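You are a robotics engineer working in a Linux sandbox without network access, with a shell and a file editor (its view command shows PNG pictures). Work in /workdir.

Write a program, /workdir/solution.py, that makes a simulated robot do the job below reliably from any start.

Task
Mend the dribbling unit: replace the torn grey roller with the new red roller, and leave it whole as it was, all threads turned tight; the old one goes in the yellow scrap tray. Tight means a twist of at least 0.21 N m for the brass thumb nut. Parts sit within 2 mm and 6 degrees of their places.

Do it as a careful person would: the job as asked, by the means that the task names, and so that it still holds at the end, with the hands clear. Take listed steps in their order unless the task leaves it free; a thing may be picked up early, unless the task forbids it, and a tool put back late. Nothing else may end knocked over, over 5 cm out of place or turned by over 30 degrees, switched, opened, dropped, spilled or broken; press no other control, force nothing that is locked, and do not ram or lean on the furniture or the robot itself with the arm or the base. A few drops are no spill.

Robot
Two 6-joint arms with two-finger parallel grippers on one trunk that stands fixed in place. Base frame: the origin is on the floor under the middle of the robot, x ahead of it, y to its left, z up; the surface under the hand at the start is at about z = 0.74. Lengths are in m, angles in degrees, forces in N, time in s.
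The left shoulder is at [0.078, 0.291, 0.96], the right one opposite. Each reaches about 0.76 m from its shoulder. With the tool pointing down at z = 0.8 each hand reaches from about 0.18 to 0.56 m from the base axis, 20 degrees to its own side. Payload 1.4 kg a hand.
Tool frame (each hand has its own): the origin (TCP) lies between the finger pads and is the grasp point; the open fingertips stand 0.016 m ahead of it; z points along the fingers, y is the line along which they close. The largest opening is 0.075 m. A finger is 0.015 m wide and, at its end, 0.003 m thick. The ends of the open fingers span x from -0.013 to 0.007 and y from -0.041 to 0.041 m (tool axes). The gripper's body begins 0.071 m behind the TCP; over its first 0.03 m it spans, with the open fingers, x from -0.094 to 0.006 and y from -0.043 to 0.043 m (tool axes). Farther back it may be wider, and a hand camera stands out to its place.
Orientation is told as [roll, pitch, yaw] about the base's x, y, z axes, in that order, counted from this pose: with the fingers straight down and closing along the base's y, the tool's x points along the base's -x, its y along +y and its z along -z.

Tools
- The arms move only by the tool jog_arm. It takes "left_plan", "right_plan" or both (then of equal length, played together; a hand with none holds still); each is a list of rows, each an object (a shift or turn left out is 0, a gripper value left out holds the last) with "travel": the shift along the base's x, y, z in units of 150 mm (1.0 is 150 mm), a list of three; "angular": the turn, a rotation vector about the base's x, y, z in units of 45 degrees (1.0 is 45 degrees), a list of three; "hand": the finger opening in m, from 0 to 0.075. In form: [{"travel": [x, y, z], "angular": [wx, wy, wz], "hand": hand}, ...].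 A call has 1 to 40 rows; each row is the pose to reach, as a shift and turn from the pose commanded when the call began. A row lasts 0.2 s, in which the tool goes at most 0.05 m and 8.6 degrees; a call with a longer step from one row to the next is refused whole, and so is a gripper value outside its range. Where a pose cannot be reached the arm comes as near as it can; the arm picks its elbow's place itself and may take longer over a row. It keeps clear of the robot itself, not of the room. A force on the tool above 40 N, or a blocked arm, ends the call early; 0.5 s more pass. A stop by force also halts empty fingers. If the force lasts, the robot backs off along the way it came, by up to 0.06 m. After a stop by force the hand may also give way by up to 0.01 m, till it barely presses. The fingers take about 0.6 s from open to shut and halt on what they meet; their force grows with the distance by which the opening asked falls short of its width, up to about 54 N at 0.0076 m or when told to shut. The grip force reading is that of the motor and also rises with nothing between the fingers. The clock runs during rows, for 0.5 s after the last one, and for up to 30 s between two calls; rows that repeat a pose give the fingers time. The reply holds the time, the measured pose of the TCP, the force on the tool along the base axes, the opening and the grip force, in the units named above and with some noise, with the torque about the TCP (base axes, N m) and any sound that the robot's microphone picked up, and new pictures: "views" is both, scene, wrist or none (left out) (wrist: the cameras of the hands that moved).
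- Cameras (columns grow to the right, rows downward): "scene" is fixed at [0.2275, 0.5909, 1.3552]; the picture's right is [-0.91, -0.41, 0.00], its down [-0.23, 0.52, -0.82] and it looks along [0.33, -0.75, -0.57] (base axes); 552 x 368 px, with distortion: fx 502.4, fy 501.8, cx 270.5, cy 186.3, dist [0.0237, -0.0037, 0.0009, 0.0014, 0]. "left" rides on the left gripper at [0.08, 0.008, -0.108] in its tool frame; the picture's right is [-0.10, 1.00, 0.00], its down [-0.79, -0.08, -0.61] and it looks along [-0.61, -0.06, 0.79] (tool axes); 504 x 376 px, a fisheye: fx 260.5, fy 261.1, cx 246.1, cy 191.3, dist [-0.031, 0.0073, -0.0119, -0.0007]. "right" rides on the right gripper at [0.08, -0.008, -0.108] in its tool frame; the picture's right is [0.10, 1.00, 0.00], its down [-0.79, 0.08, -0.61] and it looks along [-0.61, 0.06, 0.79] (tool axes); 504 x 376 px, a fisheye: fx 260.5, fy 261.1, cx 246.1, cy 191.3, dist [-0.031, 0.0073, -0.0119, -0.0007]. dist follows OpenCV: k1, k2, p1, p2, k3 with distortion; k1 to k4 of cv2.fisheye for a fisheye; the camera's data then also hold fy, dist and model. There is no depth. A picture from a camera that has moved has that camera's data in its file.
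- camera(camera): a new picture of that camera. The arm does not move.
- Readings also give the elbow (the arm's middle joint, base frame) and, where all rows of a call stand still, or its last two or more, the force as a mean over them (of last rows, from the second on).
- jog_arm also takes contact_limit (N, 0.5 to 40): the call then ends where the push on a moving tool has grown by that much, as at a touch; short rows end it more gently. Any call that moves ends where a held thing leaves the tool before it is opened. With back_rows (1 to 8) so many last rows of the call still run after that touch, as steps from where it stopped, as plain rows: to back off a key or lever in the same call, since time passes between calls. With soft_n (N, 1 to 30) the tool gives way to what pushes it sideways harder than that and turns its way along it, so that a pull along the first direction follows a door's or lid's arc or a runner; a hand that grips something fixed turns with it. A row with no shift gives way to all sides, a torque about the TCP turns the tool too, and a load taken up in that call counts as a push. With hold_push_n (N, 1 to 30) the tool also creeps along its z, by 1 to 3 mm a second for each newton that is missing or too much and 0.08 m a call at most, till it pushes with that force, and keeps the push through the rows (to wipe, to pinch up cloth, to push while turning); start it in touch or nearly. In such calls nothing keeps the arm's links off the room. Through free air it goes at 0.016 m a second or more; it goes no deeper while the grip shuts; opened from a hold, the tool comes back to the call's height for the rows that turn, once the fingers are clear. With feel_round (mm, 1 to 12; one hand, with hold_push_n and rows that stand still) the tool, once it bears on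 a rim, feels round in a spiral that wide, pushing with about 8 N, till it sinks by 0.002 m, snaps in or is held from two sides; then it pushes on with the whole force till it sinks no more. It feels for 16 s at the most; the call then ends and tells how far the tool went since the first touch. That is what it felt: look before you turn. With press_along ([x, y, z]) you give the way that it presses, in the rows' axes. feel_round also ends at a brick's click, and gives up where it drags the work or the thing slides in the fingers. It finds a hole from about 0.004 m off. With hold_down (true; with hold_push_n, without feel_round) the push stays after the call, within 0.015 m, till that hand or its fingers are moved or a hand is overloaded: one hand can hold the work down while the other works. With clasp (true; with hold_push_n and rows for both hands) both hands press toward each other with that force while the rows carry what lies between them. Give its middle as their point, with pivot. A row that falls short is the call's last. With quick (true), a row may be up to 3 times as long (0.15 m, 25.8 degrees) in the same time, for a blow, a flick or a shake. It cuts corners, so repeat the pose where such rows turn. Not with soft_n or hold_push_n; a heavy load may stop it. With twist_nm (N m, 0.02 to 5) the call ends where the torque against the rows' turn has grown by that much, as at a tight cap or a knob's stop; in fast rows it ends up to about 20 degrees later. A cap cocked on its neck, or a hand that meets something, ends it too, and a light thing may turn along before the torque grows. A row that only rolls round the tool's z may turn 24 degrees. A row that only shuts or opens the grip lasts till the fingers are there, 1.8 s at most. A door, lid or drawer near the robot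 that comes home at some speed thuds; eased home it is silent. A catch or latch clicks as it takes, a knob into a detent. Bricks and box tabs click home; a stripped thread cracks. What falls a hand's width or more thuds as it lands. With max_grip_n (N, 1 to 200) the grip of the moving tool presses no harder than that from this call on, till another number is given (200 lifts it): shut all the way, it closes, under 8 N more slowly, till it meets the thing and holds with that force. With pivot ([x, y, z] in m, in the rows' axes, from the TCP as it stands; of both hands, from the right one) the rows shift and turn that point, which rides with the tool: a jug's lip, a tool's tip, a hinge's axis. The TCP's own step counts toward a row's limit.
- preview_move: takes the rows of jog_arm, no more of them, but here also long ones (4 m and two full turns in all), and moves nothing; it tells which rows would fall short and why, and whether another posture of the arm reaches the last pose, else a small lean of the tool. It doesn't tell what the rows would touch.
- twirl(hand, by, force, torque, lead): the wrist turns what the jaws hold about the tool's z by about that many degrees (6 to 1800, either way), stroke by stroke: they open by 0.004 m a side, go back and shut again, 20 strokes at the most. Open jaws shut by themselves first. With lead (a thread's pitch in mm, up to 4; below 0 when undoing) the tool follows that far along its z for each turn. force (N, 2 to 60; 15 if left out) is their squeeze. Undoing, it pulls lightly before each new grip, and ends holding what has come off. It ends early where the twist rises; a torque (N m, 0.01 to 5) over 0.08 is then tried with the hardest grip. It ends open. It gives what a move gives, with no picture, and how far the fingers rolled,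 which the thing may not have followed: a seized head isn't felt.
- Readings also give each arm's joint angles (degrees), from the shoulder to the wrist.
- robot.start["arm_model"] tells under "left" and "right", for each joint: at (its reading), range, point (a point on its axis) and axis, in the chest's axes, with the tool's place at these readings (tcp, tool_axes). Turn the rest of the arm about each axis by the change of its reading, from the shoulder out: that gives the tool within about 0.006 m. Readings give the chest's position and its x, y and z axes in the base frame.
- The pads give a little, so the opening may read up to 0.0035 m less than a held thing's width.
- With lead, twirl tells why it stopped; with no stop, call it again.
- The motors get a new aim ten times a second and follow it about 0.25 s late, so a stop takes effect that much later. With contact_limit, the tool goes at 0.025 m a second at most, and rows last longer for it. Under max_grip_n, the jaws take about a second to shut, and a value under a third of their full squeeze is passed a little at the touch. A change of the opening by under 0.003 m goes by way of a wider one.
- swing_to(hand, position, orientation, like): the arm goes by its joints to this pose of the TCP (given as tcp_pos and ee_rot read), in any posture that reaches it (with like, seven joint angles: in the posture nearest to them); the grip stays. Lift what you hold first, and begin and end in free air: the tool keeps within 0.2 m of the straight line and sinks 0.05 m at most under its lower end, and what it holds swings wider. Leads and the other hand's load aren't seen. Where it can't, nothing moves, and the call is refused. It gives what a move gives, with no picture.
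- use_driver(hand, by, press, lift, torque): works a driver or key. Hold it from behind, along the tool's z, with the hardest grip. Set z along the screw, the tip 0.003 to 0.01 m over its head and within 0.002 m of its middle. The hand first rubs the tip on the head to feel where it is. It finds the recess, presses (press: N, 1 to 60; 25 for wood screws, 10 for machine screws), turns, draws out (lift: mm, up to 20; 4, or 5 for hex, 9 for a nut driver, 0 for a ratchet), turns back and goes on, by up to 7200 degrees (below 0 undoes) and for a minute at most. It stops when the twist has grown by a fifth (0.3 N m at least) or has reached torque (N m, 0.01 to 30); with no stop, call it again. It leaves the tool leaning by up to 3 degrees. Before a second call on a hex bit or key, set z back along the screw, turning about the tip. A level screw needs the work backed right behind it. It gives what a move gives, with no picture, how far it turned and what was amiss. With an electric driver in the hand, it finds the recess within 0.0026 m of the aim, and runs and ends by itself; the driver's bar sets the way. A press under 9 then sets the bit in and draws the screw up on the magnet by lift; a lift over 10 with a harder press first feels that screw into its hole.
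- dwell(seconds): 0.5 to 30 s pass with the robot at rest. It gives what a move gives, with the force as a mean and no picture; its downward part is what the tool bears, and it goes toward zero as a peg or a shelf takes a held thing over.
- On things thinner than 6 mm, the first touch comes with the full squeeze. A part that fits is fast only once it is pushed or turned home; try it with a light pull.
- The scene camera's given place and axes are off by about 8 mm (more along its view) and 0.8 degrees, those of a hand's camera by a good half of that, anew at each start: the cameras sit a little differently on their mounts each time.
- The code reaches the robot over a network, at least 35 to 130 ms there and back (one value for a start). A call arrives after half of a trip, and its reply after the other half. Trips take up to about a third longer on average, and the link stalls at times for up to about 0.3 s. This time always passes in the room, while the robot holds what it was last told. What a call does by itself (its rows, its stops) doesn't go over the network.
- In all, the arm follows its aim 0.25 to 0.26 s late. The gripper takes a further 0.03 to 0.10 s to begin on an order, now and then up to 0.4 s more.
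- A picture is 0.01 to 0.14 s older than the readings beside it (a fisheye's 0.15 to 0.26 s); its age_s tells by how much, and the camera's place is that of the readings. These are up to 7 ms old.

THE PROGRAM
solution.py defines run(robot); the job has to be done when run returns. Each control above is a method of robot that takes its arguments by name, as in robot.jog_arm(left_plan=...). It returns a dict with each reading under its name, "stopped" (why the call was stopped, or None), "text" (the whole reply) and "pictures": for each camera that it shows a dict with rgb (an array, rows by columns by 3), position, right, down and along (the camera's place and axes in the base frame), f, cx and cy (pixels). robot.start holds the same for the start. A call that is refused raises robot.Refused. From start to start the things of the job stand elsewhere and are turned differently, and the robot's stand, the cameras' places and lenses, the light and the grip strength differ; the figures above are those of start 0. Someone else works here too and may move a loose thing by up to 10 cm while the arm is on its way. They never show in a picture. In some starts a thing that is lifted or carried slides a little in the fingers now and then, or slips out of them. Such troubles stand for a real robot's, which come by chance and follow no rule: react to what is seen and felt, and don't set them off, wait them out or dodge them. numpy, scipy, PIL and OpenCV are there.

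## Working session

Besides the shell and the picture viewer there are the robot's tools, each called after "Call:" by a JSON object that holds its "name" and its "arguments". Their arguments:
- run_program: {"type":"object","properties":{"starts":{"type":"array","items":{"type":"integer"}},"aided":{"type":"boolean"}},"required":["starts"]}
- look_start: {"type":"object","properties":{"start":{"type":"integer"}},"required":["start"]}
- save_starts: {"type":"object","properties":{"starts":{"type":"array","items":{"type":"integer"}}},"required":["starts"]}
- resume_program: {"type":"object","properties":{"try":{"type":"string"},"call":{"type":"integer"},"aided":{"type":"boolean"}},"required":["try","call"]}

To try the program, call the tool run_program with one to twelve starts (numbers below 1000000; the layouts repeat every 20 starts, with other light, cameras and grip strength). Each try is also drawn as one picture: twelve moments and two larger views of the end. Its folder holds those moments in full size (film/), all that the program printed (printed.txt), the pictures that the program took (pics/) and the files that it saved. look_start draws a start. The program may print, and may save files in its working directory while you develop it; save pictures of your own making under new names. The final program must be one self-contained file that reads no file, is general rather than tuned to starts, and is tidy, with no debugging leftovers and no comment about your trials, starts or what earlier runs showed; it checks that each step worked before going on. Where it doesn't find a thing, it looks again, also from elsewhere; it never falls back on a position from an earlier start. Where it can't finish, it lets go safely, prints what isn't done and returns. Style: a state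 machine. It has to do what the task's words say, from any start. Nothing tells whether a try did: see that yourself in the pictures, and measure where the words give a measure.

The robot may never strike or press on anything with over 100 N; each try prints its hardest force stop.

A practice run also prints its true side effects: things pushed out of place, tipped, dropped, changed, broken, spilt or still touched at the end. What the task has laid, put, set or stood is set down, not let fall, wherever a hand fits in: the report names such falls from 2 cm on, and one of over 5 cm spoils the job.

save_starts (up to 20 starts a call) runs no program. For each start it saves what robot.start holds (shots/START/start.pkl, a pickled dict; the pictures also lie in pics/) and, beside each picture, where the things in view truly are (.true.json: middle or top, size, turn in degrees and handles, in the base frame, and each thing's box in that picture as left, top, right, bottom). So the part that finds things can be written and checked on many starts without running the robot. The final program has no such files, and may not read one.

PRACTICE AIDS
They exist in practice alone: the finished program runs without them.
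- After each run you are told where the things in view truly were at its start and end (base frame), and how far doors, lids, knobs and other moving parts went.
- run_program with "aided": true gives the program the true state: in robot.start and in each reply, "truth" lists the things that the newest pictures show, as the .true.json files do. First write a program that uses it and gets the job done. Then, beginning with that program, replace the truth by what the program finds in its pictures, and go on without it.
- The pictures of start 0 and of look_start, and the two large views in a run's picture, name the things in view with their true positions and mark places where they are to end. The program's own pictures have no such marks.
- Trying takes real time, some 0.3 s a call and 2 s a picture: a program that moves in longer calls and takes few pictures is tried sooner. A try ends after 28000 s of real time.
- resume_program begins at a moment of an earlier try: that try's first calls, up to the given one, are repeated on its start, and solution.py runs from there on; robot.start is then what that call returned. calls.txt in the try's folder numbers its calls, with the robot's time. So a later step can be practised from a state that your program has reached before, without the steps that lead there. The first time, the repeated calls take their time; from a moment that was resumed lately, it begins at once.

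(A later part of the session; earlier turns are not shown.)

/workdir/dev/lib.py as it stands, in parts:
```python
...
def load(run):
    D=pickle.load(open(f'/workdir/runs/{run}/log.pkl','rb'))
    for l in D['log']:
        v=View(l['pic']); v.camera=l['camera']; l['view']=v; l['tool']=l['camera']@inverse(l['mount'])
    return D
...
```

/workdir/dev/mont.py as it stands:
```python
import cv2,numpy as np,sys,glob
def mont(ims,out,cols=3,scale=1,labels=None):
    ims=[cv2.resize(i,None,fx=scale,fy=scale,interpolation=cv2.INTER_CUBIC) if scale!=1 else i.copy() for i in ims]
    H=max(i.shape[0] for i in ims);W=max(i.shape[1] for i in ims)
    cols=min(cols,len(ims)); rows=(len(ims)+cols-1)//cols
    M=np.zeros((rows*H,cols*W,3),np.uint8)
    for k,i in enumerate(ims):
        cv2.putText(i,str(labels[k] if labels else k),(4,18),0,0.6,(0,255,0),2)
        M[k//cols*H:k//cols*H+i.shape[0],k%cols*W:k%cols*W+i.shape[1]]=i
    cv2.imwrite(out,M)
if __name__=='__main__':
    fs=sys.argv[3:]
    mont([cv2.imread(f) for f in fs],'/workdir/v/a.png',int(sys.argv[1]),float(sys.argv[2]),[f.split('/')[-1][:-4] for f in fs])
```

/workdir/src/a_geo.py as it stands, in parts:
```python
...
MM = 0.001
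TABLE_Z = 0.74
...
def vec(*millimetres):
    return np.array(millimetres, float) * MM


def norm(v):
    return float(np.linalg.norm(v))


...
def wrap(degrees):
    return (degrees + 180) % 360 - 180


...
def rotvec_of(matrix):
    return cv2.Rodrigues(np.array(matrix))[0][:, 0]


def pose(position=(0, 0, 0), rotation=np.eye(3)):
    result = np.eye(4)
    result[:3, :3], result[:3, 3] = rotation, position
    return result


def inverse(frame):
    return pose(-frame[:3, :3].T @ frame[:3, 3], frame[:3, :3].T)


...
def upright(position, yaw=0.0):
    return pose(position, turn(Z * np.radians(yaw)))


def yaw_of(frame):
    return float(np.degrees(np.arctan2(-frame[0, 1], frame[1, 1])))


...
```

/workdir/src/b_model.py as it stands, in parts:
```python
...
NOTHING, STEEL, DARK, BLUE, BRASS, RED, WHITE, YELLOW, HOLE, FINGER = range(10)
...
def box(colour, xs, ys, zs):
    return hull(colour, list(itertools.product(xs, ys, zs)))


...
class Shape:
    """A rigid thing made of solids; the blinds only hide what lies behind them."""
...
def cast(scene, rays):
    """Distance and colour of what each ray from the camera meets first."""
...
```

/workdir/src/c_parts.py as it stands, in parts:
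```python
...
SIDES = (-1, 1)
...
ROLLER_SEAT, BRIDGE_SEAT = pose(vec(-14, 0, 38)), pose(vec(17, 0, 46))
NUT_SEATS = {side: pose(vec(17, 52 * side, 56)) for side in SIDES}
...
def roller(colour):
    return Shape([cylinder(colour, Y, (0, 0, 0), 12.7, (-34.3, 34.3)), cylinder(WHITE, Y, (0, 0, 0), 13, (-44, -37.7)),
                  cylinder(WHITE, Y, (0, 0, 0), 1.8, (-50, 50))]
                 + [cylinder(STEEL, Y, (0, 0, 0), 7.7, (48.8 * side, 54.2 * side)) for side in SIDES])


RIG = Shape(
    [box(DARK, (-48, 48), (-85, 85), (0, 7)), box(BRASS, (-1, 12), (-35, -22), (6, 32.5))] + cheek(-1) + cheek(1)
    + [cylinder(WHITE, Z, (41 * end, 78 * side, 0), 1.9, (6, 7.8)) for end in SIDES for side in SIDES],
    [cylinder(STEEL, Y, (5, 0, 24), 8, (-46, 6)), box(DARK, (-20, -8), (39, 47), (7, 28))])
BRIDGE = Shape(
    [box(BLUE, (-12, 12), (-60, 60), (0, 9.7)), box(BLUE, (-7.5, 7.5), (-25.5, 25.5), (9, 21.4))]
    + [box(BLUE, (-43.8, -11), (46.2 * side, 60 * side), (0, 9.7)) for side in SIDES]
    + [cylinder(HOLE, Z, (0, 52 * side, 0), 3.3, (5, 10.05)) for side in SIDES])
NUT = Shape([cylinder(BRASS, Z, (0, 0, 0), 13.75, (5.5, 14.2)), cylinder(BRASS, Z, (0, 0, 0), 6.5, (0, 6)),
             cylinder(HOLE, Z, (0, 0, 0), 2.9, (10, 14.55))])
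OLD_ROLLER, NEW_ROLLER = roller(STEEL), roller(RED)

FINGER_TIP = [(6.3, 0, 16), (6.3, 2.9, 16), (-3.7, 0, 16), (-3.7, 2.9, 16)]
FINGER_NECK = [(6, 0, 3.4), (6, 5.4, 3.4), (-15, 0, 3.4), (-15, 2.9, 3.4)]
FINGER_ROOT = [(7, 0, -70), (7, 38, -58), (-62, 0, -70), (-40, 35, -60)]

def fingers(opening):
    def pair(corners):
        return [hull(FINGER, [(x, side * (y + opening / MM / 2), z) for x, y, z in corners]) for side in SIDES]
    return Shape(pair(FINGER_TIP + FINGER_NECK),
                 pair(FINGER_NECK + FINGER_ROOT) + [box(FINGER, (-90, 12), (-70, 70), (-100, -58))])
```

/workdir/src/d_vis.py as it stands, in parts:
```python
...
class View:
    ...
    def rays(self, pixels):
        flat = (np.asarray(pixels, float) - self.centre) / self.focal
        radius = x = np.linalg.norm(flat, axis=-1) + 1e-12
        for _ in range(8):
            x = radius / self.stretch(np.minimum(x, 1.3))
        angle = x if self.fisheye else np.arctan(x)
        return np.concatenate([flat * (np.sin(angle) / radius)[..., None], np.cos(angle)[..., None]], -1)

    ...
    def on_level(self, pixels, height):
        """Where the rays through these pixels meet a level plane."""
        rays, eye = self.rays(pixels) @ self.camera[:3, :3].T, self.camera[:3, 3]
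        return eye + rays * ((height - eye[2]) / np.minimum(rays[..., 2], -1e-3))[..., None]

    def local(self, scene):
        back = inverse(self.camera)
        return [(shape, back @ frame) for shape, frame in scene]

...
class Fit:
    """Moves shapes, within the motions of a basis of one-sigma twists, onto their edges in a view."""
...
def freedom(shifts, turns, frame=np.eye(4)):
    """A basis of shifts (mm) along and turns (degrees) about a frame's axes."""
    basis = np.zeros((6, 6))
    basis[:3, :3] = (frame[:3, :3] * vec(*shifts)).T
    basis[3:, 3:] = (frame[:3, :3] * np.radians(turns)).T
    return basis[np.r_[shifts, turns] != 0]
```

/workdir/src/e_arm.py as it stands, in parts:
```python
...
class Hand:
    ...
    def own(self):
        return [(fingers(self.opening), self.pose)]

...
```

View /workdir/v/a.png

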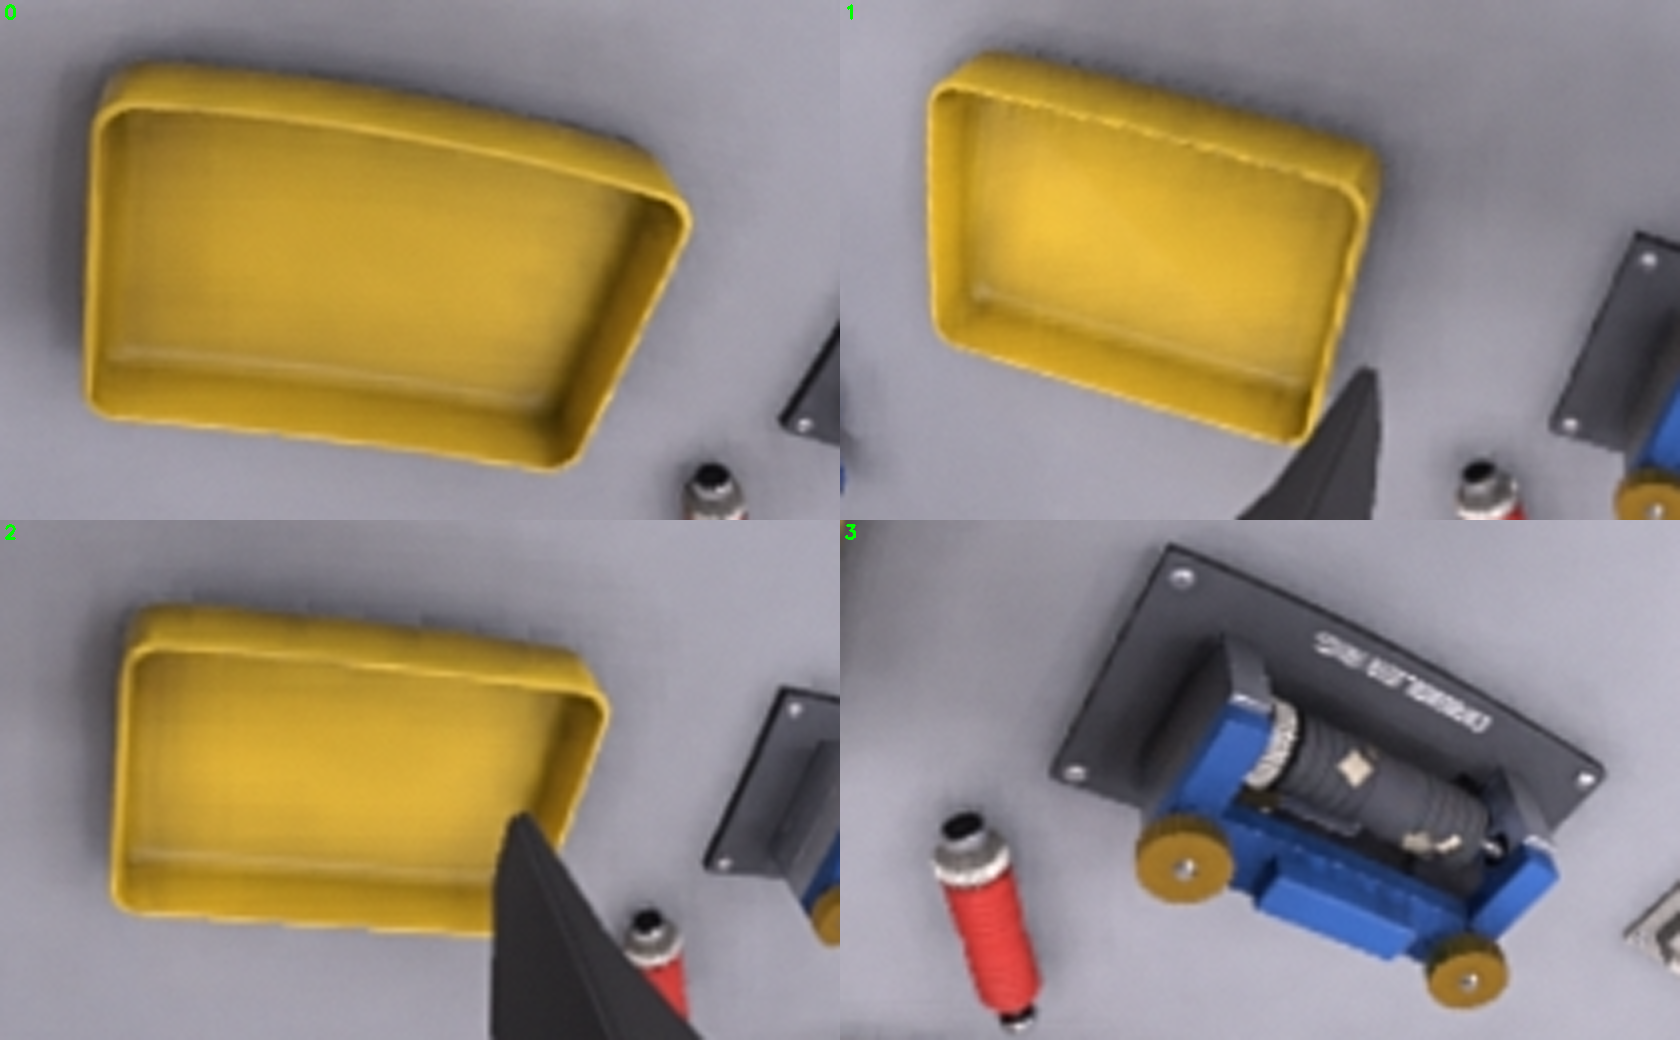

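```bash
cd /workdir && python3 - <<'E'
s=open('src/c_parts.py').read()
s=s.replace('''OLD_ROLLER, NEW_ROLLER = roller(STEEL), roller(RED)
''','''OLD_ROLLER, NEW_ROLLER = roller(STEEL), roller(RED)
TRAY = Shape([box(YELLOW, (-60, 60), (-85, 85), (0, 4))]
             + [box(YELLOW, (56 * side, 60 * side), (-85, 85), (0, 35)) for side in SIDES]
             + [box(YELLOW, (-60, 60), (81 * side, 85 * side), (0, 35)) for side in SIDES])
''')
open('src/c_parts.py','w').write(s)
E
cat > src/f_find.py <<'E'

# ----------------------------------------------------------------------------------- finding

def painted(view, scene, stride=3):
    """The picture that a scene would give, as the colour at each pixel."""
    height, width = view.light.shape
    pixels = np.mgrid[:height:stride, :width:stride][::-1].reshape(2, -1).T + (stride - 1) / 2
    colours = cast(view.local(scene), view.rays(pixels))[1].reshape(-1, len(range(0, width, stride)))
    return colours.repeat(stride, axis=0).repeat(stride, axis=1)[:height, :width]


def overlap(view, mask, colour, scene, others):
    """How well a blob and the scene's parts of its colour cover each other."""
    rows, columns = np.nonzero(mask)
    margin = int(0.5 * max(np.ptp(rows), np.ptp(columns))) + 3
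    stride = 1 + margin // 25
    pixels = np.mgrid[max(columns.min() - margin, 0):min(columns.max() + margin, mask.shape[1]):stride,
                      max(rows.min() - margin, 0):min(rows.max() + margin, mask.shape[0]):stride].reshape(2, -1).T
    pixels = pixels[view.valid[pixels[:, 1], pixels[:, 0]] > 0.5]
    (depth, colours), hider = (cast(view.local(things), view.rays(pixels)) for things in (scene, others))
    shown, seen, expected = hider[0] >= depth, mask[pixels[:, 1], pixels[:, 0]], colours == colour
    return (shown & seen & expected).sum() / max((shown & expected | seen).sum(), 1)


def blobs(view, colour, height, lengths):
    """Patches of a colour whose length on a level plane suits: mask, middle and direction."""
    mask = cv2.morphologyEx(((view.tint[colour] > 0.5) * view.valid).astype(np.uint8), cv2.MORPH_OPEN, np.ones((2, 2)))
    labels, count = ndimage.label(cv2.dilate(mask, np.ones((3, 3))))
    for label in range(1, count + 1):
        blob = (labels == label) & (mask > 0)
        if blob.sum() < 40:
            continue
        points = view.on_level(np.argwhere(blob)[:, ::-1], height)[:, :2]
        middle, sides, angle = cv2.minAreaRect((points / MM).astype(np.float32))
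        if lengths[0] < max(sides) < lengths[1] and norm(vec(*middle) - view.camera[:2, 3]) < 0.5:
            yield blob, vec(*middle, 0), angle + (90 if sides[0] > sides[1] else 0)
E
cat > dev/s1.py <<'E'
from lib import *
import time
def runs(s): return glob.glob(f'/workdir/runs/02[01]_start{s}')[0].split('/')[-1]
WHOLE=[(RIG,np.eye(4)),(BRIDGE,BRIDGE_SEAT),(OLD_ROLLER,ROLLER_SEAT)]+[(NUT,NUT_SEATS[s]) for s in SIDES]
def tr(l,name):
    t=[t for t in l['truth'] if t['name']==name and 'centre' in t]
    return t[0] if t else None
if __name__=='__main__':
  for s in map(int,sys.argv[1:]):
    D=load(runs(s))
    Ut=[np.array(tr(l,'blue clamp bridge')['centre'])-[.001,0,.057] for l in D['log'] if tr(l,'blue clamp bridge')][0]
    for k,l in enumerate(D['log']):
        v=l['view']; own=[(fingers(l['opening']),l['tool'])]; t0=time.time()
        for blob,mid,yaw in blobs(v,BLUE,TABLE_Z+0.056,(80,190)):
            out=[]
            for y in (yaw,yaw+180):
                U=upright(mid+Z*TABLE_Z,y)@pose(vec(-1,0,0))
                sc=[(a,U@b) for a,b in WHOLE]
                o0=overlap(v,blob,BLUE,sc,own)
                f=Fit(v,sc,own,freedom((8,8,8),(2,2,6)),U[:3,3]+Z*0.04,(24,12,6,3,3))
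                U2=f.motion@U
                o=overlap(v,blob,BLUE,[(a,U2@b) for a,b in WHOLE],own)
                out.append('o0 %.2f m %.2f n %3.0f o %.2f %s'%(o0,f.match,f.count,o,np.r_[(U2[:3,3]-Ut)*1000,np.degrees(rotvec_of(U2[:3,:3]))].round(0)))
            print(s,k,blob.sum(),' | '.join(out))
E
cd dev && time python3 s1.py 0 6 15
```

```text
0 0 443 o0 0.06 m 0.62 n  61 o 0.18 [ -7. -16.  -6.  -1.   1.  -1.] | o0 0.16 m 0.37 n  36 o 0.12 [ -8. -15.  -5.   2.   0. 179.]
0 1 514 o0 0.24 m 0.29 n  45 o 0.23 [  -8.  -30.   -0.    0.   -2. -179.] | o0 0.49 m 0.52 n  94 o 0.44 [ -0. -12. -11.  -3.   1.  -1.]
0 2 1290 o0 0.15 m 0.31 n 125 o 0.16 [-13.  -3.  -5.   5.  -0. 179.] | o0 0.78 m 0.57 n 243 o 0.86 [-11.  -5.  -7.  -0.   2.  -1.]
0 3 1700 o0 0.76 m 0.61 n 298 o 0.88 [-8. -1. -9.  0.  1. -1.] | o0 0.15 m 0.32 n 151 o 0.16 [ -9.   0.  -7.   4.  -1. 179.]
0 4 2700 o0 0.87 m 0.58 n 337 o 0.88 [-2.  7. -6.  1.  1. -1.] | o0 0.05 m 0.24 n 131 o 0.06 [ -3.   7.  -5.   5.  -1. 179.]
0 5 1845 o0 0.08 m 0.30 n 145 o 0.07 [ -7.   1.  -4.   5.  -0. 179.] | o0 0.91 m 0.61 n 320 o 0.87 [-5.  1. -6. -0.  1. -1.]
0 6 845 o0 0.20 m 0.34 n 118 o 0.22 [  7.  -8.  -5.   0.   2. 179.] | o0 0.73 m 0.59 n 212 o 0.78 [ 9. -5. -7. -1. -1. -1.]
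0 7 1028 o0 0.23 m 0.35 n 134 o 0.23 [ 13.  -2.  -0.  -1.   1. 179.] | o0 0.75 m 0.60 n 242 o 0.81 [13. -0. -1. -1. -1. -1.]
0 7 2358 o0 0.30 m 0.04 n  14 o 0.29 [ 176. -474.    8.    1.    1.   56.] | o0 0.27 m 0.07 n  24 o 0.27 [ 167. -490.    6.    1.    1. -123.]
0 8 2106 o0 0.14 m 0.29 n 159 o 0.12 [  8.   5.   7.  -0.  -0. 179.] | o0 0.86 m 0.57 n 327 o 0.86 [ 9.  5.  6.  1. -2. -1.]
0 9 1270 o0 0.20 m 0.35 n 133 o 0.09 [  5.   4.   8.  -0.  -0. 179.] | o0 0.53 m 0.56 n 237 o 0.88 [ 7.  6.  6.  0. -2. -1.]
6 0 516 o0 0.16 m 0.54 n  62 o 0.18 [19. 33. -4.  0.  2.  5.] | o0 0.11 m 0.37 n  39 o 0.15 [  13.   43.    3.    0.    1. -175.]
6 1 506 o0 0.09 m 0.45 n  34 o 0.06 [ -1.  13.  -6.   2.  -0. 179.] | o0 0.04 m 0.62 n  41 o 0.10 [-2. 12. -6.  0.  1. -2.]
6 2 841 o0 0.74 m 0.58 n 210 o 0.86 [21.  7. -5. -1.  2.  5.] | o0 0.19 m 0.35 n 117 o 0.22 [  19.   10.   -2.   -4.   -1. -175.]
6 3 1024 o0 0.77 m 0.60 n 244 o 0.85 [17. -7.  6. -2.  2.  4.] | o0 0.27 m 0.36 n 137 o 0.24 [  17.   -7.    7.   -3.   -3. -176.]
6 4 2082 o0 0.84 m 0.59 n 337 o 0.90 [ 0.  0. -2. -2.  2.  5.] | o0 0.11 m 0.31 n 169 o 0.12 [  -1.    1.    0.   -6.   -2. -175.]
6 5 1351 o0 0.59 m 0.56 n 254 o 0.88 [-1. 12. -4. -0.  2.  5.] | o0 0.16 m 0.34 n 139 o 0.09 [  -2.   13.   -1.   -5.   -0. -175.]
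6 6 1247 o0 0.15 m 0.32 n 125 o 0.14 [ -5.   3.   2.   4.  -1. 180.] | o0 0.84 m 0.60 n 235 o 0.84 [-4.  4. -1.  1.  1. -0.]
6 6 848 o0 0.07 m 0.04 n   5 o 0.07 [ 128. -460.   -1.   -1.   -1.   51.] | o0 0.05 m 0.09 n  11 o 0.05 [ 129. -459.   -1.    1.   -1. -129.]
6 6 190 o0 0.00 m 0.22 n  10 o 0.00 [275. -71.  23.   1.   2. 134.] | o0 0.00 m 0.23 n  11 o 0.00 [275. -71.  23.  -2.   1. -46.]
6 7 1641 o0 0.17 m 0.36 n 170 o 0.15 [  -4.    4.    2.   -3.    1. -180.] | o0 0.87 m 0.64 n 315 o 0.88 [-4.  5.  0.  1.  1.  0.]
6 7 1952 o0 0.33 m 0.05 n  19 o 0.33 [ 148. -454.   10.    1.    3.   42.] | o0 0.32 m 0.07 n  27 o 0.29 [ 134. -454.   -5.    2.   -0. -135.]
6 7 221 o0 0.10 m 0.18 n  37 o 0.36 [276. -74.  11.   2.   2. 149.] | o0 0.21 m 0.13 n  32 o 0.02 [277. -74.  10.  -2.   1. -31.]
6 8 2702 o0 0.06 m 0.24 n 126 o 0.07 [  -5.    0.   -2.   -5.   -0. -180.] | o0 0.92 m 0.59 n 353 o 0.90 [-4.  0. -3.  0.  1. -0.]
6 9 1880 o0 0.08 m 0.32 n 151 o 0.08 [ -8.   2.  -3.   5.  -1. 180.] | o0 0.90 m 0.59 n 308 o 0.87 [-7.  3. -4.  1.  1. -0.]
6 9 558 o0 0.24 m 0.06 n  15 o 0.48 [ 112. -412.   -0.    3.    2.   68.] | o0 0.47 m 0.06 n  14 o 0.40 [ 112. -412.    1.   -2.    3. -112.]
15 3 2316 o0 0.85 m 0.54 n 323 o 0.90 [ 4. -0. -4. -1.  1.  4.] | o0 0.08 m 0.29 n 165 o 0.08 [   2.    0.   -2.   -5.   -0. -176.]
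15 4 2642 o0 0.86 m 0.53 n 242 o 0.87 [-10.   3.  -5.  -1.   1.   4.] | o0 0.07 m 0.26 n 125 o 0.62 [  22.    5.   -5.   -3.   -1. -176.]
15 5 1907 o0 0.88 m 0.54 n 278 o 0.86 [-9. 12. -4.  0.  1.  4.] | o0 0.10 m 0.29 n 137 o 0.09 [ -10.   11.   -2.   -4.    0. -176.]
15 6 584 o0 0.70 m 0.55 n 169 o 0.72 [-25.   6.  -7.   0.   4.   1.] | o0 0.21 m 0.33 n  98 o 0.21 [ -26.    4.   -5.   -6.    0. -179.]
15 6 1939 o0 0.31 m 0.06 n  24 o 0.27 [ 119. -453.  -10.   -1.    2.  104.] | o0 0.34 m 0.05 n  18 o 0.28 [ 120. -477.   -1.    0.   -1.  -77.]
15 7 648 o0 0.20 m 0.35 n 107 o 0.24 [ -26.   -2.   -9.   -5.   -1. -179.] | o0 0.64 m 0.55 n 181 o 0.77 [-25.  -1. -10.  -0.   4.   1.]
15 7 2461 o0 0.32 m 0.07 n  30 o 0.33 [ 120. -463.   -6.    0.    2.   86.] | o0 0.35 m 0.05 n  23 o 0.35 [ 121. -454.   -2.    0.   -1.  -87.]
15 7 187 o0 0.09 m 0.12 n  34 o 0.25 [207. -83.  13.   0.   1. 157.] | o0 0.28 m 0.09 n  28 o 0.24 [179. -73.  -8.  -0.   0. -20.]
15 8 1456 o0 0.70 m 0.62 n 285 o 0.85 [-16. -14. -17.  -2.   3.   1.] | o0 0.12 m 0.34 n 153 o 0.17 [ -16.  -15.  -15.   -7.   -3. -179.]
15 8 1927 o0 0.33 m 0.08 n  31 o 0.36 [ 130. -457.    8.   -6.   -2.   58.] | o0 0.33 m 0.06 n  23 o 0.31 [ 127. -465.   -4.    2.   -0. -131.]
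15 8 315 o0 0.10 m 0.12 n  42 o 0.26 [222. -92.   9.  -4.  -2. 157.] | o0 0.26 m 0.11 n  42 o 0.24 [185. -95. -12.   1.  -1. -23.]
15 9 1552 o0 0.35 m 0.04 n  14 o 0.33 [ 126. -454.   -4.   -1.   -0.   60.] | o0 0.34 m 0.08 n  27 o 0.34 [ 118. -463.    6.    3.   -5. -126.]
15 9 665 o0 0.28 m 0.56 n 183 o 0.54 [-18. -10. -16.  -1.   4.   1.] | o0 0.25 m 0.10 n  30 o 0.39 [ -24.   10.    9.   -3.    2. -151.]
15 9 236 o0 0.01 m 0.20 n  29 o 0.14 [216. -90.  11.  -2.  -2. 156.] | o0 0.11 m 0.19 n  28 o 0.01 [211. -91.  15.   2.   0. -24.]
real	1m25.340s
user	2m7.608s
sys	0m0.890s
```

```bash
cd /workdir && cat >> src/f_find.py <<'E'


def placed(pieces, frame):
    return [(shape, frame @ seat) for shape, seat in pieces]


def recognise(view, pieces, colour, top, length, others, rest=0.0, offset=0.0):
    """Finds a thing on the table from the patches of its colour; gives how sure, and its pose."""
    found = [(0.0, None)]
    for blob, middle, yaw in blobs(view, colour, TABLE_Z + top, (0.65 * length, 1.55 * length)):
        for half in (0, 180):
            guess = upright(middle + Z * (TABLE_Z + rest), yaw + half) @ pose(-X * offset)
            if overlap(view, blob, colour, placed(pieces, guess), others) > 0.4:
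                fit = Fit(view, placed(pieces, guess), others, freedom((7, 7, 6), (2, 2, 7)), middle + Z * (TABLE_Z + top), (20, 10, 5, 3))
                frame = fit.motion @ guess
                found.append((fit.match * overlap(view, blob, colour, placed(pieces, frame), others), frame))
    return sorted(found, key=lambda pair: -pair[0])


def bare_table(view):
    """Which pixels show the plain top of the table."""
    shade = cv2.GaussianBlur(np.log(view.light + 15), (0, 0), 1.2)
    slope = np.hypot(*(cv2.Sobel(shade, cv2.CV_32F, dx, 1 - dx, scale=0.125) for dx in (1, 0)))
    even = (slope < 0.02) & (view.plain > 0.7) & (view.light > 60) & (view.valid > 0.5)
    labels, count = ndimage.label(cv2.erode(even.astype(np.uint8), np.ones((3, 3))))
    index = np.arange(1, count + 1)
    areas, levels = ndimage.sum(even, labels, index), ndimage.median(view.light, labels, index)
    table = index[(areas > 2500) & (levels < 1.2 * levels[np.argmax(areas)])]
    return ndimage.binary_dilation(np.isin(labels, table), iterations=2)
E
cat > dev/s2.py <<'E'
from s1 import *
import os
cv2.setNumThreads(1)
for s in map(int,sys.argv[1:]):
    D=load(runs(s)); L=D['log']
    Ut=pose([np.array(tr(l,'blue clamp bridge')['centre'])-[.001,0,.057] for l in L if tr(l,'blue clamp bridge')][0])
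    R=[tr(l,'new red roller') for l in L if tr(l,'new red roller')][0]; Rt=upright(R['centre'],R['yaw']+90)
    Tt=[tr(l,'yellow scrap tray') for l in L if tr(l,'yellow scrap tray')][0]
    cams={}
    for k,l in enumerate(L):
        if k<2: continue
        v=l['view']; own=[(fingers(l['opening']),l['tool'])]; t0=time.time()
        w,U=recognise(v,WHOLE,BLUE,0.056,120,own,offset=0.001)[0]
        line='%2d %d unit %.2f %.1fs'%(s,k,w,time.time()-t0)
        if w>0.3:
            M=Ut@inverse(U); v.camera=M@v.camera; own=[(own[0][0],M@own[0][1])]; cams[k]=(v.camera,own[0][1])
            sc=own+placed(WHOLE,Ut)
            F=recognise(v,[(NEW_ROLLER,np.eye(4))],RED,0.015,72,sc,rest=0.013)
            if F[0][0]>0: line+='  roller %.2f (%.2f) %s'%(F[0][0],F[1][0],np.r_[(F[0][1]-Rt)[:3,3]*1000,wrap(yaw_of(F[0][1])-yaw_of(Rt))].round(0))
            F=recognise(v,[(TRAY,np.eye(4))],YELLOW,0.02,180,sc)
            if F[0][0]>0: line+='  tray %.2f %s'%(F[0][0],np.r_[(F[0][1][:3,3]-[*Tt['centre'][:2],0.74])*1000,yaw_of(F[0][1])].round(0))
        print(line,flush=True)
    pickle.dump((Ut,Rt,Tt,cams),open(f'/workdir/v/cams{s}.pkl','wb'))
E
cd dev && export OMP_NUM_THREADS=1 OPENBLAS_NUM_THREADS=1; (python3 s2.py 0 1 2 3 4 5 6 7 8 9 > /tmp/a.txt &  python3 s2.py 10 11 12 13 14 15 16 17 18 19 > /tmp/b.txt; wait); cat /tmp/a.txt /tmp/b.txt | sed 's/\. / /g; s/  */ /g'
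```

```text
 0 2 unit 0.49 1.9s roller 0.50 (0.50) [-0 0 -0 0.]
 0 3 unit 0.54 1.7s roller 0.42 (0.39) [ 2 -2 -2 1.] tray 0.08 [22 25 4 32.]
 0 4 unit 0.52 1.6s roller 0.50 (0.40) [ 1 -1 -2 -0.] tray 0.34 [ 10 -16 -13 -1.]
 0 5 unit 0.53 1.4s roller 0.51 (0.37) [ 1 -1 -3 -0.] tray 0.32 [ 6 -6 -4 1.]
 0 6 unit 0.46 1.2s tray 0.46 [ 5 -2 -5 180.]
 0 7 unit 0.49 1.4s roller 0.47 (0.33) [ 6 2 -5 -0.] tray 0.48 [ 6 -2 -6 -180.]
 0 8 unit 0.49 1.5s roller 0.49 (0.33) [ 4 1 -5 0.] tray 0.49 [ 3 -2 -4 -0.]
 0 9 unit 0.49 1.3s roller 0.46 (0.33) [ 6 1 -6 1.] tray 0.41 [ 7 -2 -6 179.]
 1 2 unit 0.00 0.0s
 1 3 unit 0.46 1.7s roller 0.61 (0.42) [-0 -0 -1 0.] tray 0.36 [ 5 -12 -8 180.]
 1 4 unit 0.45 1.6s roller 0.11 (0.08) [ 366 -106 -0 140.] tray 0.38 [ 9 -11 -12 -1.]
 1 5 unit 0.00 0.1s
 1 6 unit 0.00 0.0s
 1 7 unit 0.00 0.0s
 1 8 unit 0.47 1.6s roller 0.33 (0.29) [-1 2 -2 0.] tray 0.33 [ 5 -6 -8 179.]
 1 9 unit 0.44 2.0s roller 0.32 (0.29) [-5 -3 3 2.] tray 0.42 [ 15 -3 -16 -179.]
 2 2 unit 0.48 1.7s roller 0.54 (0.46) [1 1 0 0.]
 2 3 unit 0.54 1.8s roller 0.53 (0.47) [ 1 0 -1 0.] tray 0.09 [21 26 3 32.]
 2 4 unit 0.55 1.8s roller 0.59 (0.47) [ 1 0 -1 -0.] tray 0.48 [ 5 -12 -10 -0.]
 2 5 unit 0.51 2.0s roller 0.58 (0.44) [ 2 0 -1 -0.] tray 0.46 [ 6 -7 -6 -180.]
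 2 6 unit 0.47 1.5s tray 0.47 [ 7 -2 -8 1.]
 2 7 unit 0.51 1.7s roller 0.24 (0.22) [ 1 4 -3 5.] tray 0.38 [ 5 -4 -9 0.]
 2 8 unit 0.51 3.2s roller 0.42 (0.36) [ 1 -1 2 -2.] tray 0.36 [ 6 -6 -10 -180.]
 2 9 unit 0.00 0.2s
 3 2 unit 0.52 1.4s roller 0.45 (0.35) [ 3 0 -3 -0.]
 3 3 unit 0.54 1.6s roller 0.49 (0.35) [ 2 1 -1 0.] tray 0.09 [22 25 3 33.]
 3 4 unit 0.54 1.3s roller 0.45 (0.39) [ 1 1 -1 1.] tray 0.32 [ 4 -10 -8 1.]
 3 5 unit 0.52 1.6s roller 0.43 (0.34) [ 1 1 -2 0.] tray 0.40 [ 8 -12 -10 -0.]
 3 6 unit 0.48 1.2s tray 0.48 [ 5 -2 -4 180.]
 3 7 unit 0.51 1.2s roller 0.10 (0.10) [ 169 -285 1 139.] tray 0.50 [ 6 -2 -5 0.]
 3 8 unit 0.52 1.4s roller 0.42 (0.40) [ 1 2 -2 2.] tray 0.46 [ 6 -4 -7 179.]
 3 9 unit 0.51 1.4s tray 0.41 [ 6 -3 -6 180.]
 4 2 unit 0.48 1.3s roller 0.48 (0.46) [-0 -1 -2 0.]
 4 3 unit 0.53 1.4s roller 0.12 (0.12) [ 280 -113 -0 -82.] tray 0.36 [ 9 -9 -2 -174.]
 4 4 unit 0.52 1.4s roller 0.10 (0.10) [ 330 62 -6 -121.] tray 0.42 [ 5 -11 -9 180.]
 4 5 unit 0.51 1.7s roller 0.52 (0.47) [-0 -0 -2 -0.] tray 0.42 [ 5 -5 -3 0.]
 4 6 unit 0.43 1.4s roller 0.31 (0.31) [ 0 3 -4 -0.] tray 0.48 [ 3 -3 -5 -0.]
 4 7 unit 0.47 1.6s roller 0.12 (0.10) [281 -46 -2 -88.] tray 0.35 [ 6 -4 -10 -180.]
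 4 8 unit 0.47 1.6s roller 0.47 (0.40) [ 0 2 -3 0.] tray 0.34 [ 8 -4 -9 -1.]
 4 9 unit 0.00 0.2s
 5 2 unit 0.00 0.1s
 5 3 unit 0.49 1.4s roller 0.41 (0.32) [ 1 -2 -1 -1.] tray 0.38 [ 3 -12 -8 -0.]
 5 4 unit 0.46 1.6s roller 0.42 (0.35) [ 1 0 -2 -2.] tray 0.32 [ 6 -11 -11 -0.]
 5 5 unit 0.46 1.4s roller 0.37 (0.32) [ 1 -0 -1 -1.] tray 0.33 [ 8 -11 -12 -0.]
 5 6 unit 0.46 1.4s roller 0.50 (0.36) [ 3 1 -3 0.] tray 0.47 [ 10 3 -13 -179.]
 5 7 unit 0.50 1.6s roller 0.47 (0.31) [ 3 2 -3 -0.] tray 0.42 [ 4 1 -8 -179.]
 5 8 unit 0.54 1.7s roller 0.41 (0.35) [ 1 -1 -1 -1.] tray 0.46 [ -3 -1 1 180.]
 5 9 unit 0.00 0.3s
 6 2 unit 0.50 1.4s roller 0.56 (0.44) [-1 1 -0 1.]
 6 3 unit 0.51 1.3s roller 0.61 (0.48) [-1 1 0 1.]
 6 4 unit 0.53 1.4s tray 0.45 [ 5 -14 -9 -180.]
 6 5 unit 0.50 1.6s roller 0.52 (0.40) [ 1 -0 -3 0.] tray 0.42 [ 5 -9 -5 -180.]
 6 6 unit 0.51 1.7s roller 0.50 (0.31) [-0 2 -1 0.] tray 0.39 [ 7 -5 -8 -0.]
 6 7 unit 0.56 2.0s roller 0.14 (0.12) [ 351 -409 1 176.] tray 0.47 [-1 -0 1 0.]
 6 8 unit 0.53 1.4s roller 0.51 (0.40) [-3 -2 4 1.] tray 0.36 [ 6 -4 -7 179.]
 6 9 unit 0.51 2.4s roller 0.50 (0.44) [-2 0 2 1.] tray 0.38 [ 5 -8 -7 -179.]
 7 2 unit 0.00 0.1s
 7 3 unit 0.51 1.2s tray 0.44 [ 5 -12 -8 179.]
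 7 4 unit 0.53 1.3s roller 0.12 (0.07) [ 379 -292 0 -22.] tray 0.43 [ 9 -10 -10 179.]
 7 5 unit 0.00 0.1s
 7 6 unit 0.44 1.5s tray 0.47 [ 9 0 -9 2.]
 7 7 unit 0.48 1.6s tray 0.44 [ 6 -2 -6 1.]
 7 8 unit 0.55 3.0s roller 0.46 (0.27) [ 0 7 -4 0.] tray 0.35 [ 5 -3 -5 178.]
 7 9 unit 0.00 0.4s
 8 2 unit 0.00 0.1s
 8 3 unit 0.52 1.5s roller 0.08 (0.06) [398 14 -5 82.] tray 0.41 [ 4 -11 -7 180.]
 8 4 unit 0.53 1.9s roller 0.14 (0.10) [382 -94 0 120.] tray 0.40 [ 9 -11 -11 -1.]
 8 5 unit 0.00 0.1s
 8 6 unit 0.38 1.3s roller 0.27 (0.24) [-4 -4 2 2.] tray 0.22 [ 28 -27 5 -89.]
 8 7 unit 0.41 1.5s tray 0.41 [ 5 -2 -8 0.]
 8 8 unit 0.47 1.6s roller 0.35 (0.29) [-1 2 -1 0.] tray 0.30 [ 4 -5 -7 179.]
 8 9 unit 0.00 0.2s
 9 2 unit 0.00 0.2s
 9 3 unit 0.45 3.1s roller 0.54 (0.46) [ 1 -1 -5 0.] tray 0.36 [ 5 -13 -8 0.]
 9 4 unit 0.48 1.7s roller 0.14 (0.12) [ 276 -129 1 -118.] tray 0.36 [ 8 -11 -11 -0.]
 9 5 unit 0.00 0.1s
 9 6 unit 0.45 1.6s tray 0.45 [ 12 3 -12 1.]
 9 7 unit 0.48 1.6s tray 0.42 [ 8 1 -9 -179.]
 9 8 unit 0.53 1.8s roller 0.45 (0.38) [-0 -1 2 -2.] tray 0.32 [ 5 -2 -3 180.]
 9 9 unit 0.00 0.1s
10 2 unit 0.49 1.5s roller 0.59 (0.42) [-2 3 1 0.]
10 3 unit 0.48 1.4s roller 0.57 (0.40) [-2 3 2 1.]
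10 4 unit 0.52 1.4s tray 0.44 [ 4 -13 -8 -180.]
10 5 unit 0.51 1.9s roller 0.52 (0.39) [ 1 0 -1 -1.] tray 0.39 [ 4 -9 -3 0.]
10 6 unit 0.46 1.4s roller 0.49 (0.31) [ 1 5 -3 0.] tray 0.42 [ 4 -3 -3 -0.]
10 7 unit 0.53 2.3s roller 0.52 (0.19) [-2 2 1 1.] tray 0.29 [-2 -0 3 0.]
10 8 unit 0.52 1.8s roller 0.47 (0.39) [-2 1 2 1.] tray 0.32 [ 5 -4 -4 -1.]
10 9 unit 0.47 1.3s roller 0.47 (0.43) [-1 2 0 0.] tray 0.33 [ 6 -5 -7 179.]
11 2 unit 0.40 1.4s tray 0.55 [ 7 -13 -11 -180.]
11 3 unit 0.51 1.4s roller 0.45 (0.42) [-5 1 5 -1.] tray 0.45 [ 4 -13 -8 -180.]
11 4 unit 0.51 3.2s roller 0.50 (0.39) [ 1 1 -2 -1.] tray 0.42 [ 6 -11 -11 -0.]
11 5 unit 0.00 0.1s
11 6 unit 0.44 1.6s tray 0.50 [ 8 2 -11 -179.]
11 7 unit 0.47 1.6s roller 0.41 (0.25) [ 4 4 -4 -1.] tray 0.39 [ 3 0 -7 0.]
11 8 unit 0.50 2.0s roller 0.44 (0.32) [ 1 0 -1 -1.] tray 0.41 [-2 -1 -0 -0.]
11 9 unit 0.00 0.0s
12 2 unit 0.50 1.8s roller 0.58 (0.47) [-0 -1 -1 0.] tray 0.51 [ 6 -11 -7 0.]
12 3 unit 0.58 1.7s tray 0.42 [ 3 -12 -8 -0.]
12 4 unit 0.58 1.4s roller 0.12 (0.12) [380 -84 -6 -89.] tray 0.43 [ 6 -8 -8 -0.]
12 5 unit 0.52 1.9s roller 0.55 (0.48) [-0 -0 -2 -0.] tray 0.45 [ 9 -6 -9 -1.]
12 6 unit 0.45 1.3s roller 0.41 (0.26) [ 0 2 -3 0.] tray 0.38 [ 7 1 -8 0.]
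12 7 unit 0.48 1.7s roller 0.11 (0.10) [ 303 -167 7 137.] tray 0.39 [ 5 1 -5 -0.]
12 8 unit 0.55 1.8s roller 0.53 (0.41) [-0 1 -2 0.] tray 0.41 [ -1 -1 1 179.]
12 9 unit 0.00 0.3s
13 2 unit 0.40 1.4s
13 3 unit 0.46 1.5s roller 0.42 (0.36) [ 1 -0 -1 1.]
13 4 unit 0.45 1.4s roller 0.39 (0.32) [ 1 -0 -2 -2.] tray 0.29 [ 9 -15 -12 179.]
13 5 unit 0.46 1.4s tray 0.05 [-23 -9 -5 23.]
13 6 unit 0.39 1.3s tray 0.40 [ 7 -1 -8 0.]
13 7 unit 0.41 1.3s roller 0.37 (0.24) [ 3 3 -3 -0.] tray 0.49 [ 6 -1 -7 180.]
13 8 unit 0.47 1.6s roller 0.43 (0.37) [ 1 1 -2 -0.] tray 0.46 [ 6 -3 -7 -1.]
13 9 unit 0.44 1.9s roller 0.37 (0.37) [-4 -1 2 1.] tray 0.41 [ 9 -3 -8 0.]
14 2 unit 0.49 1.3s roller 0.54 (0.43) [ 0 1 -0 0.]
14 3 unit 0.51 1.2s roller 0.55 (0.39) [ 1 1 -1 0.] tray 0.06 [ 30 23 12 -153.]
14 4 unit 0.52 1.1s roller 0.50 (0.33) [ 3 2 -4 1.] tray 0.29 [ 3 -9 -7 -179.]
14 5 unit 0.50 2.1s roller 0.46 (0.30) [ 3 2 -5 1.] tray 0.37 [ 7 -8 -7 180.]
14 6 unit 0.43 1.4s roller 0.11 (0.09) [ 162 -367 0 -145.] tray 0.45 [ 8 -1 -9 -180.]
14 7 unit 0.47 1.5s roller 0.13 (0.13) [ 162 -345 5 38.] tray 0.36 [ 6 -1 -6 0.]
14 8 unit 0.49 2.8s roller 0.44 (0.33) [ 6 9 -8 0.] tray 0.43 [ 5 -3 -6 -1.]
14 9 unit 0.49 1.3s tray 0.38 [ 9 -3 -10 -2.]
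15 2 unit 0.00 0.2s
15 3 unit 0.49 1.3s roller 0.43 (0.30) [ 5 2 -6 -1.] tray 0.32 [ 3 -11 -8 -0.]
15 4 unit 0.46 1.4s roller 0.29 (0.20) [ 3 4 -4 -0.] tray 0.31 [ 7 -9 -12 -180.]
15 5 unit 0.46 1.6s roller 0.30 (0.22) [ 2 3 -4 1.] tray 0.32 [ 10 -9 -14 -2.]
15 6 unit 0.40 1.7s tray 0.38 [ 11 6 -16 1.]
15 7 unit 0.43 1.5s roller 0.12 (0.10) [ 139 -390 5 80.] tray 0.40 [ 6 3 -10 -179.]
15 8 unit 0.52 2.1s roller 0.14 (0.08) [ 147 -420 0 74.] tray 0.43 [-3 -1 1 -0.]
15 9 unit 0.00 0.4s
16 2 unit 0.53 1.7s roller 0.51 (0.46) [-0 1 -2 0.]
16 3 unit 0.57 1.2s tray 0.34 [14 -9 -2 10.]
16 4 unit 0.56 1.9s roller 0.11 (0.09) [ 399 -260 -0 -63.] tray 0.37 [ 7 -13 -10 -179.]
16 5 unit 0.54 1.4s roller 0.54 (0.42) [ 0 1 -1 0.] tray 0.39 [ 5 -6 -3 -179.]
16 6 unit 0.46 1.3s roller 0.32 (0.29) [ 1 3 -2 -1.] tray 0.42 [ 7 -2 -8 0.]
16 7 unit 0.48 1.6s tray 0.44 [ 6 -2 -6 -0.]
16 8 unit 0.51 2.8s roller 0.41 (0.35) [ 0 2 -0 -1.] tray 0.53 [ 6 -2 -7 179.]
16 9 unit 0.49 1.5s roller 0.35 (0.34) [-0 2 -1 -1.] tray 0.36 [ 9 -3 -8 0.]
17 2 unit 0.42 1.6s roller 0.45 (0.34) [-2 1 1 -1.]
17 3 unit 0.42 1.7s roller 0.39 (0.31) [-2 2 2 -1.]
17 4 unit 0.48 1.8s roller 0.52 (0.45) [ 0 1 -0 -0.] tray 0.35 [ 4 -13 -8 -180.]
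17 5 unit 0.44 1.1s roller 0.46 (0.37) [ 1 -1 -4 -1.] tray 0.34 [ 5 -9 -5 -0.]
17 6 unit 0.54 1.6s roller 0.53 (0.34) [ 1 3 -3 -0.] tray 0.44 [ 5 -4 -6 179.]
17 7 unit 0.58 1.5s roller 0.60 (0.34) [ 1 5 -5 -1.] tray 0.47 [-2 -1 2 0.]
17 8 unit 0.55 1.4s roller 0.14 (0.13) [ 348 -270 1 9.] tray 0.30 [ 8 -7 -8 -1.]
17 9 unit 0.54 1.8s roller 0.59 (0.50) [-1 -0 1 -1.] tray 0.40 [ 5 -5 -7 -1.]
18 2 unit 0.45 1.5s
18 3 unit 0.50 1.6s roller 0.43 (0.36) [ 0 0 -0 -1.] tray 0.29 [ 15 -12 -4 -171.]
18 4 unit 0.52 1.7s roller 0.40 (0.32) [ 0 1 -2 0.] tray 0.37 [ 5 -11 -9 0.]
18 5 unit 0.48 1.3s tray 0.39 [ 5 -5 -3 -179.]
18 6 unit 0.44 1.5s roller 0.10 (0.06) [ 150 -263 1 168.] tray 0.45 [ 7 -2 -7 -179.]
18 7 unit 0.45 1.7s roller 0.46 (0.33) [ 3 3 -3 -0.] tray 0.33 [ 1 -3 -3 -0.]
18 8 unit 0.49 2.5s roller 0.40 (0.31) [ 0 1 -1 -1.] tray 0.42 [ 6 -4 -8 -0.]
18 9 unit 0.44 1.2s roller 0.45 (0.43) [ -1 3 -0 -180.] tray 0.42 [ 11 -3 -15 -180.]
19 2 unit 0.00 0.2s
19 3 unit 0.50 1.4s roller 0.56 (0.37) [ 3 2 -4 0.] tray 0.41 [ 3 -12 -7 0.]
19 4 unit 0.47 1.6s roller 0.37 (0.24) [ 6 6 -5 -2.] tray 0.37 [ 6 -10 -10 180.]
19 5 unit 0.00 0.1s
19 6 unit 0.41 1.4s tray 0.43 [ 10 3 -13 1.]
19 7 unit 0.44 2.0s tray 0.38 [ 4 -0 -7 -179.]
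19 8 unit 0.52 2.0s roller 0.31 (0.21) [ 5 12 -9 -2.] tray 0.44 [-3 -1 1 -0.]
19 9 unit 0.00 0.3s
```

```bash
cd /workdir/dev && cat > s3.py <<'E'
from s1 import *
ims=[]
for s,k in [(0,3),(1,3),(2,5),(4,2),(5,8),(6,3),(8,3),(10,2),(12,5),(13,3),(15,3),(17,3),(18,4),(19,3),(16,2),(9,8)]:
    v=load(runs(s))['log'][k]['view']; b=bare_table(v)
    im=np.clip(v.rgb[:,:,::-1],0,255).astype(np.uint8).copy(); im[b]=(im[b]*[0.6,1,0.6]).astype(np.uint8); ims.append(im)
mont(ims,'/workdir/v/a.png',4,0.9)
E
python3 s3.py
```

```text
(no output)
```

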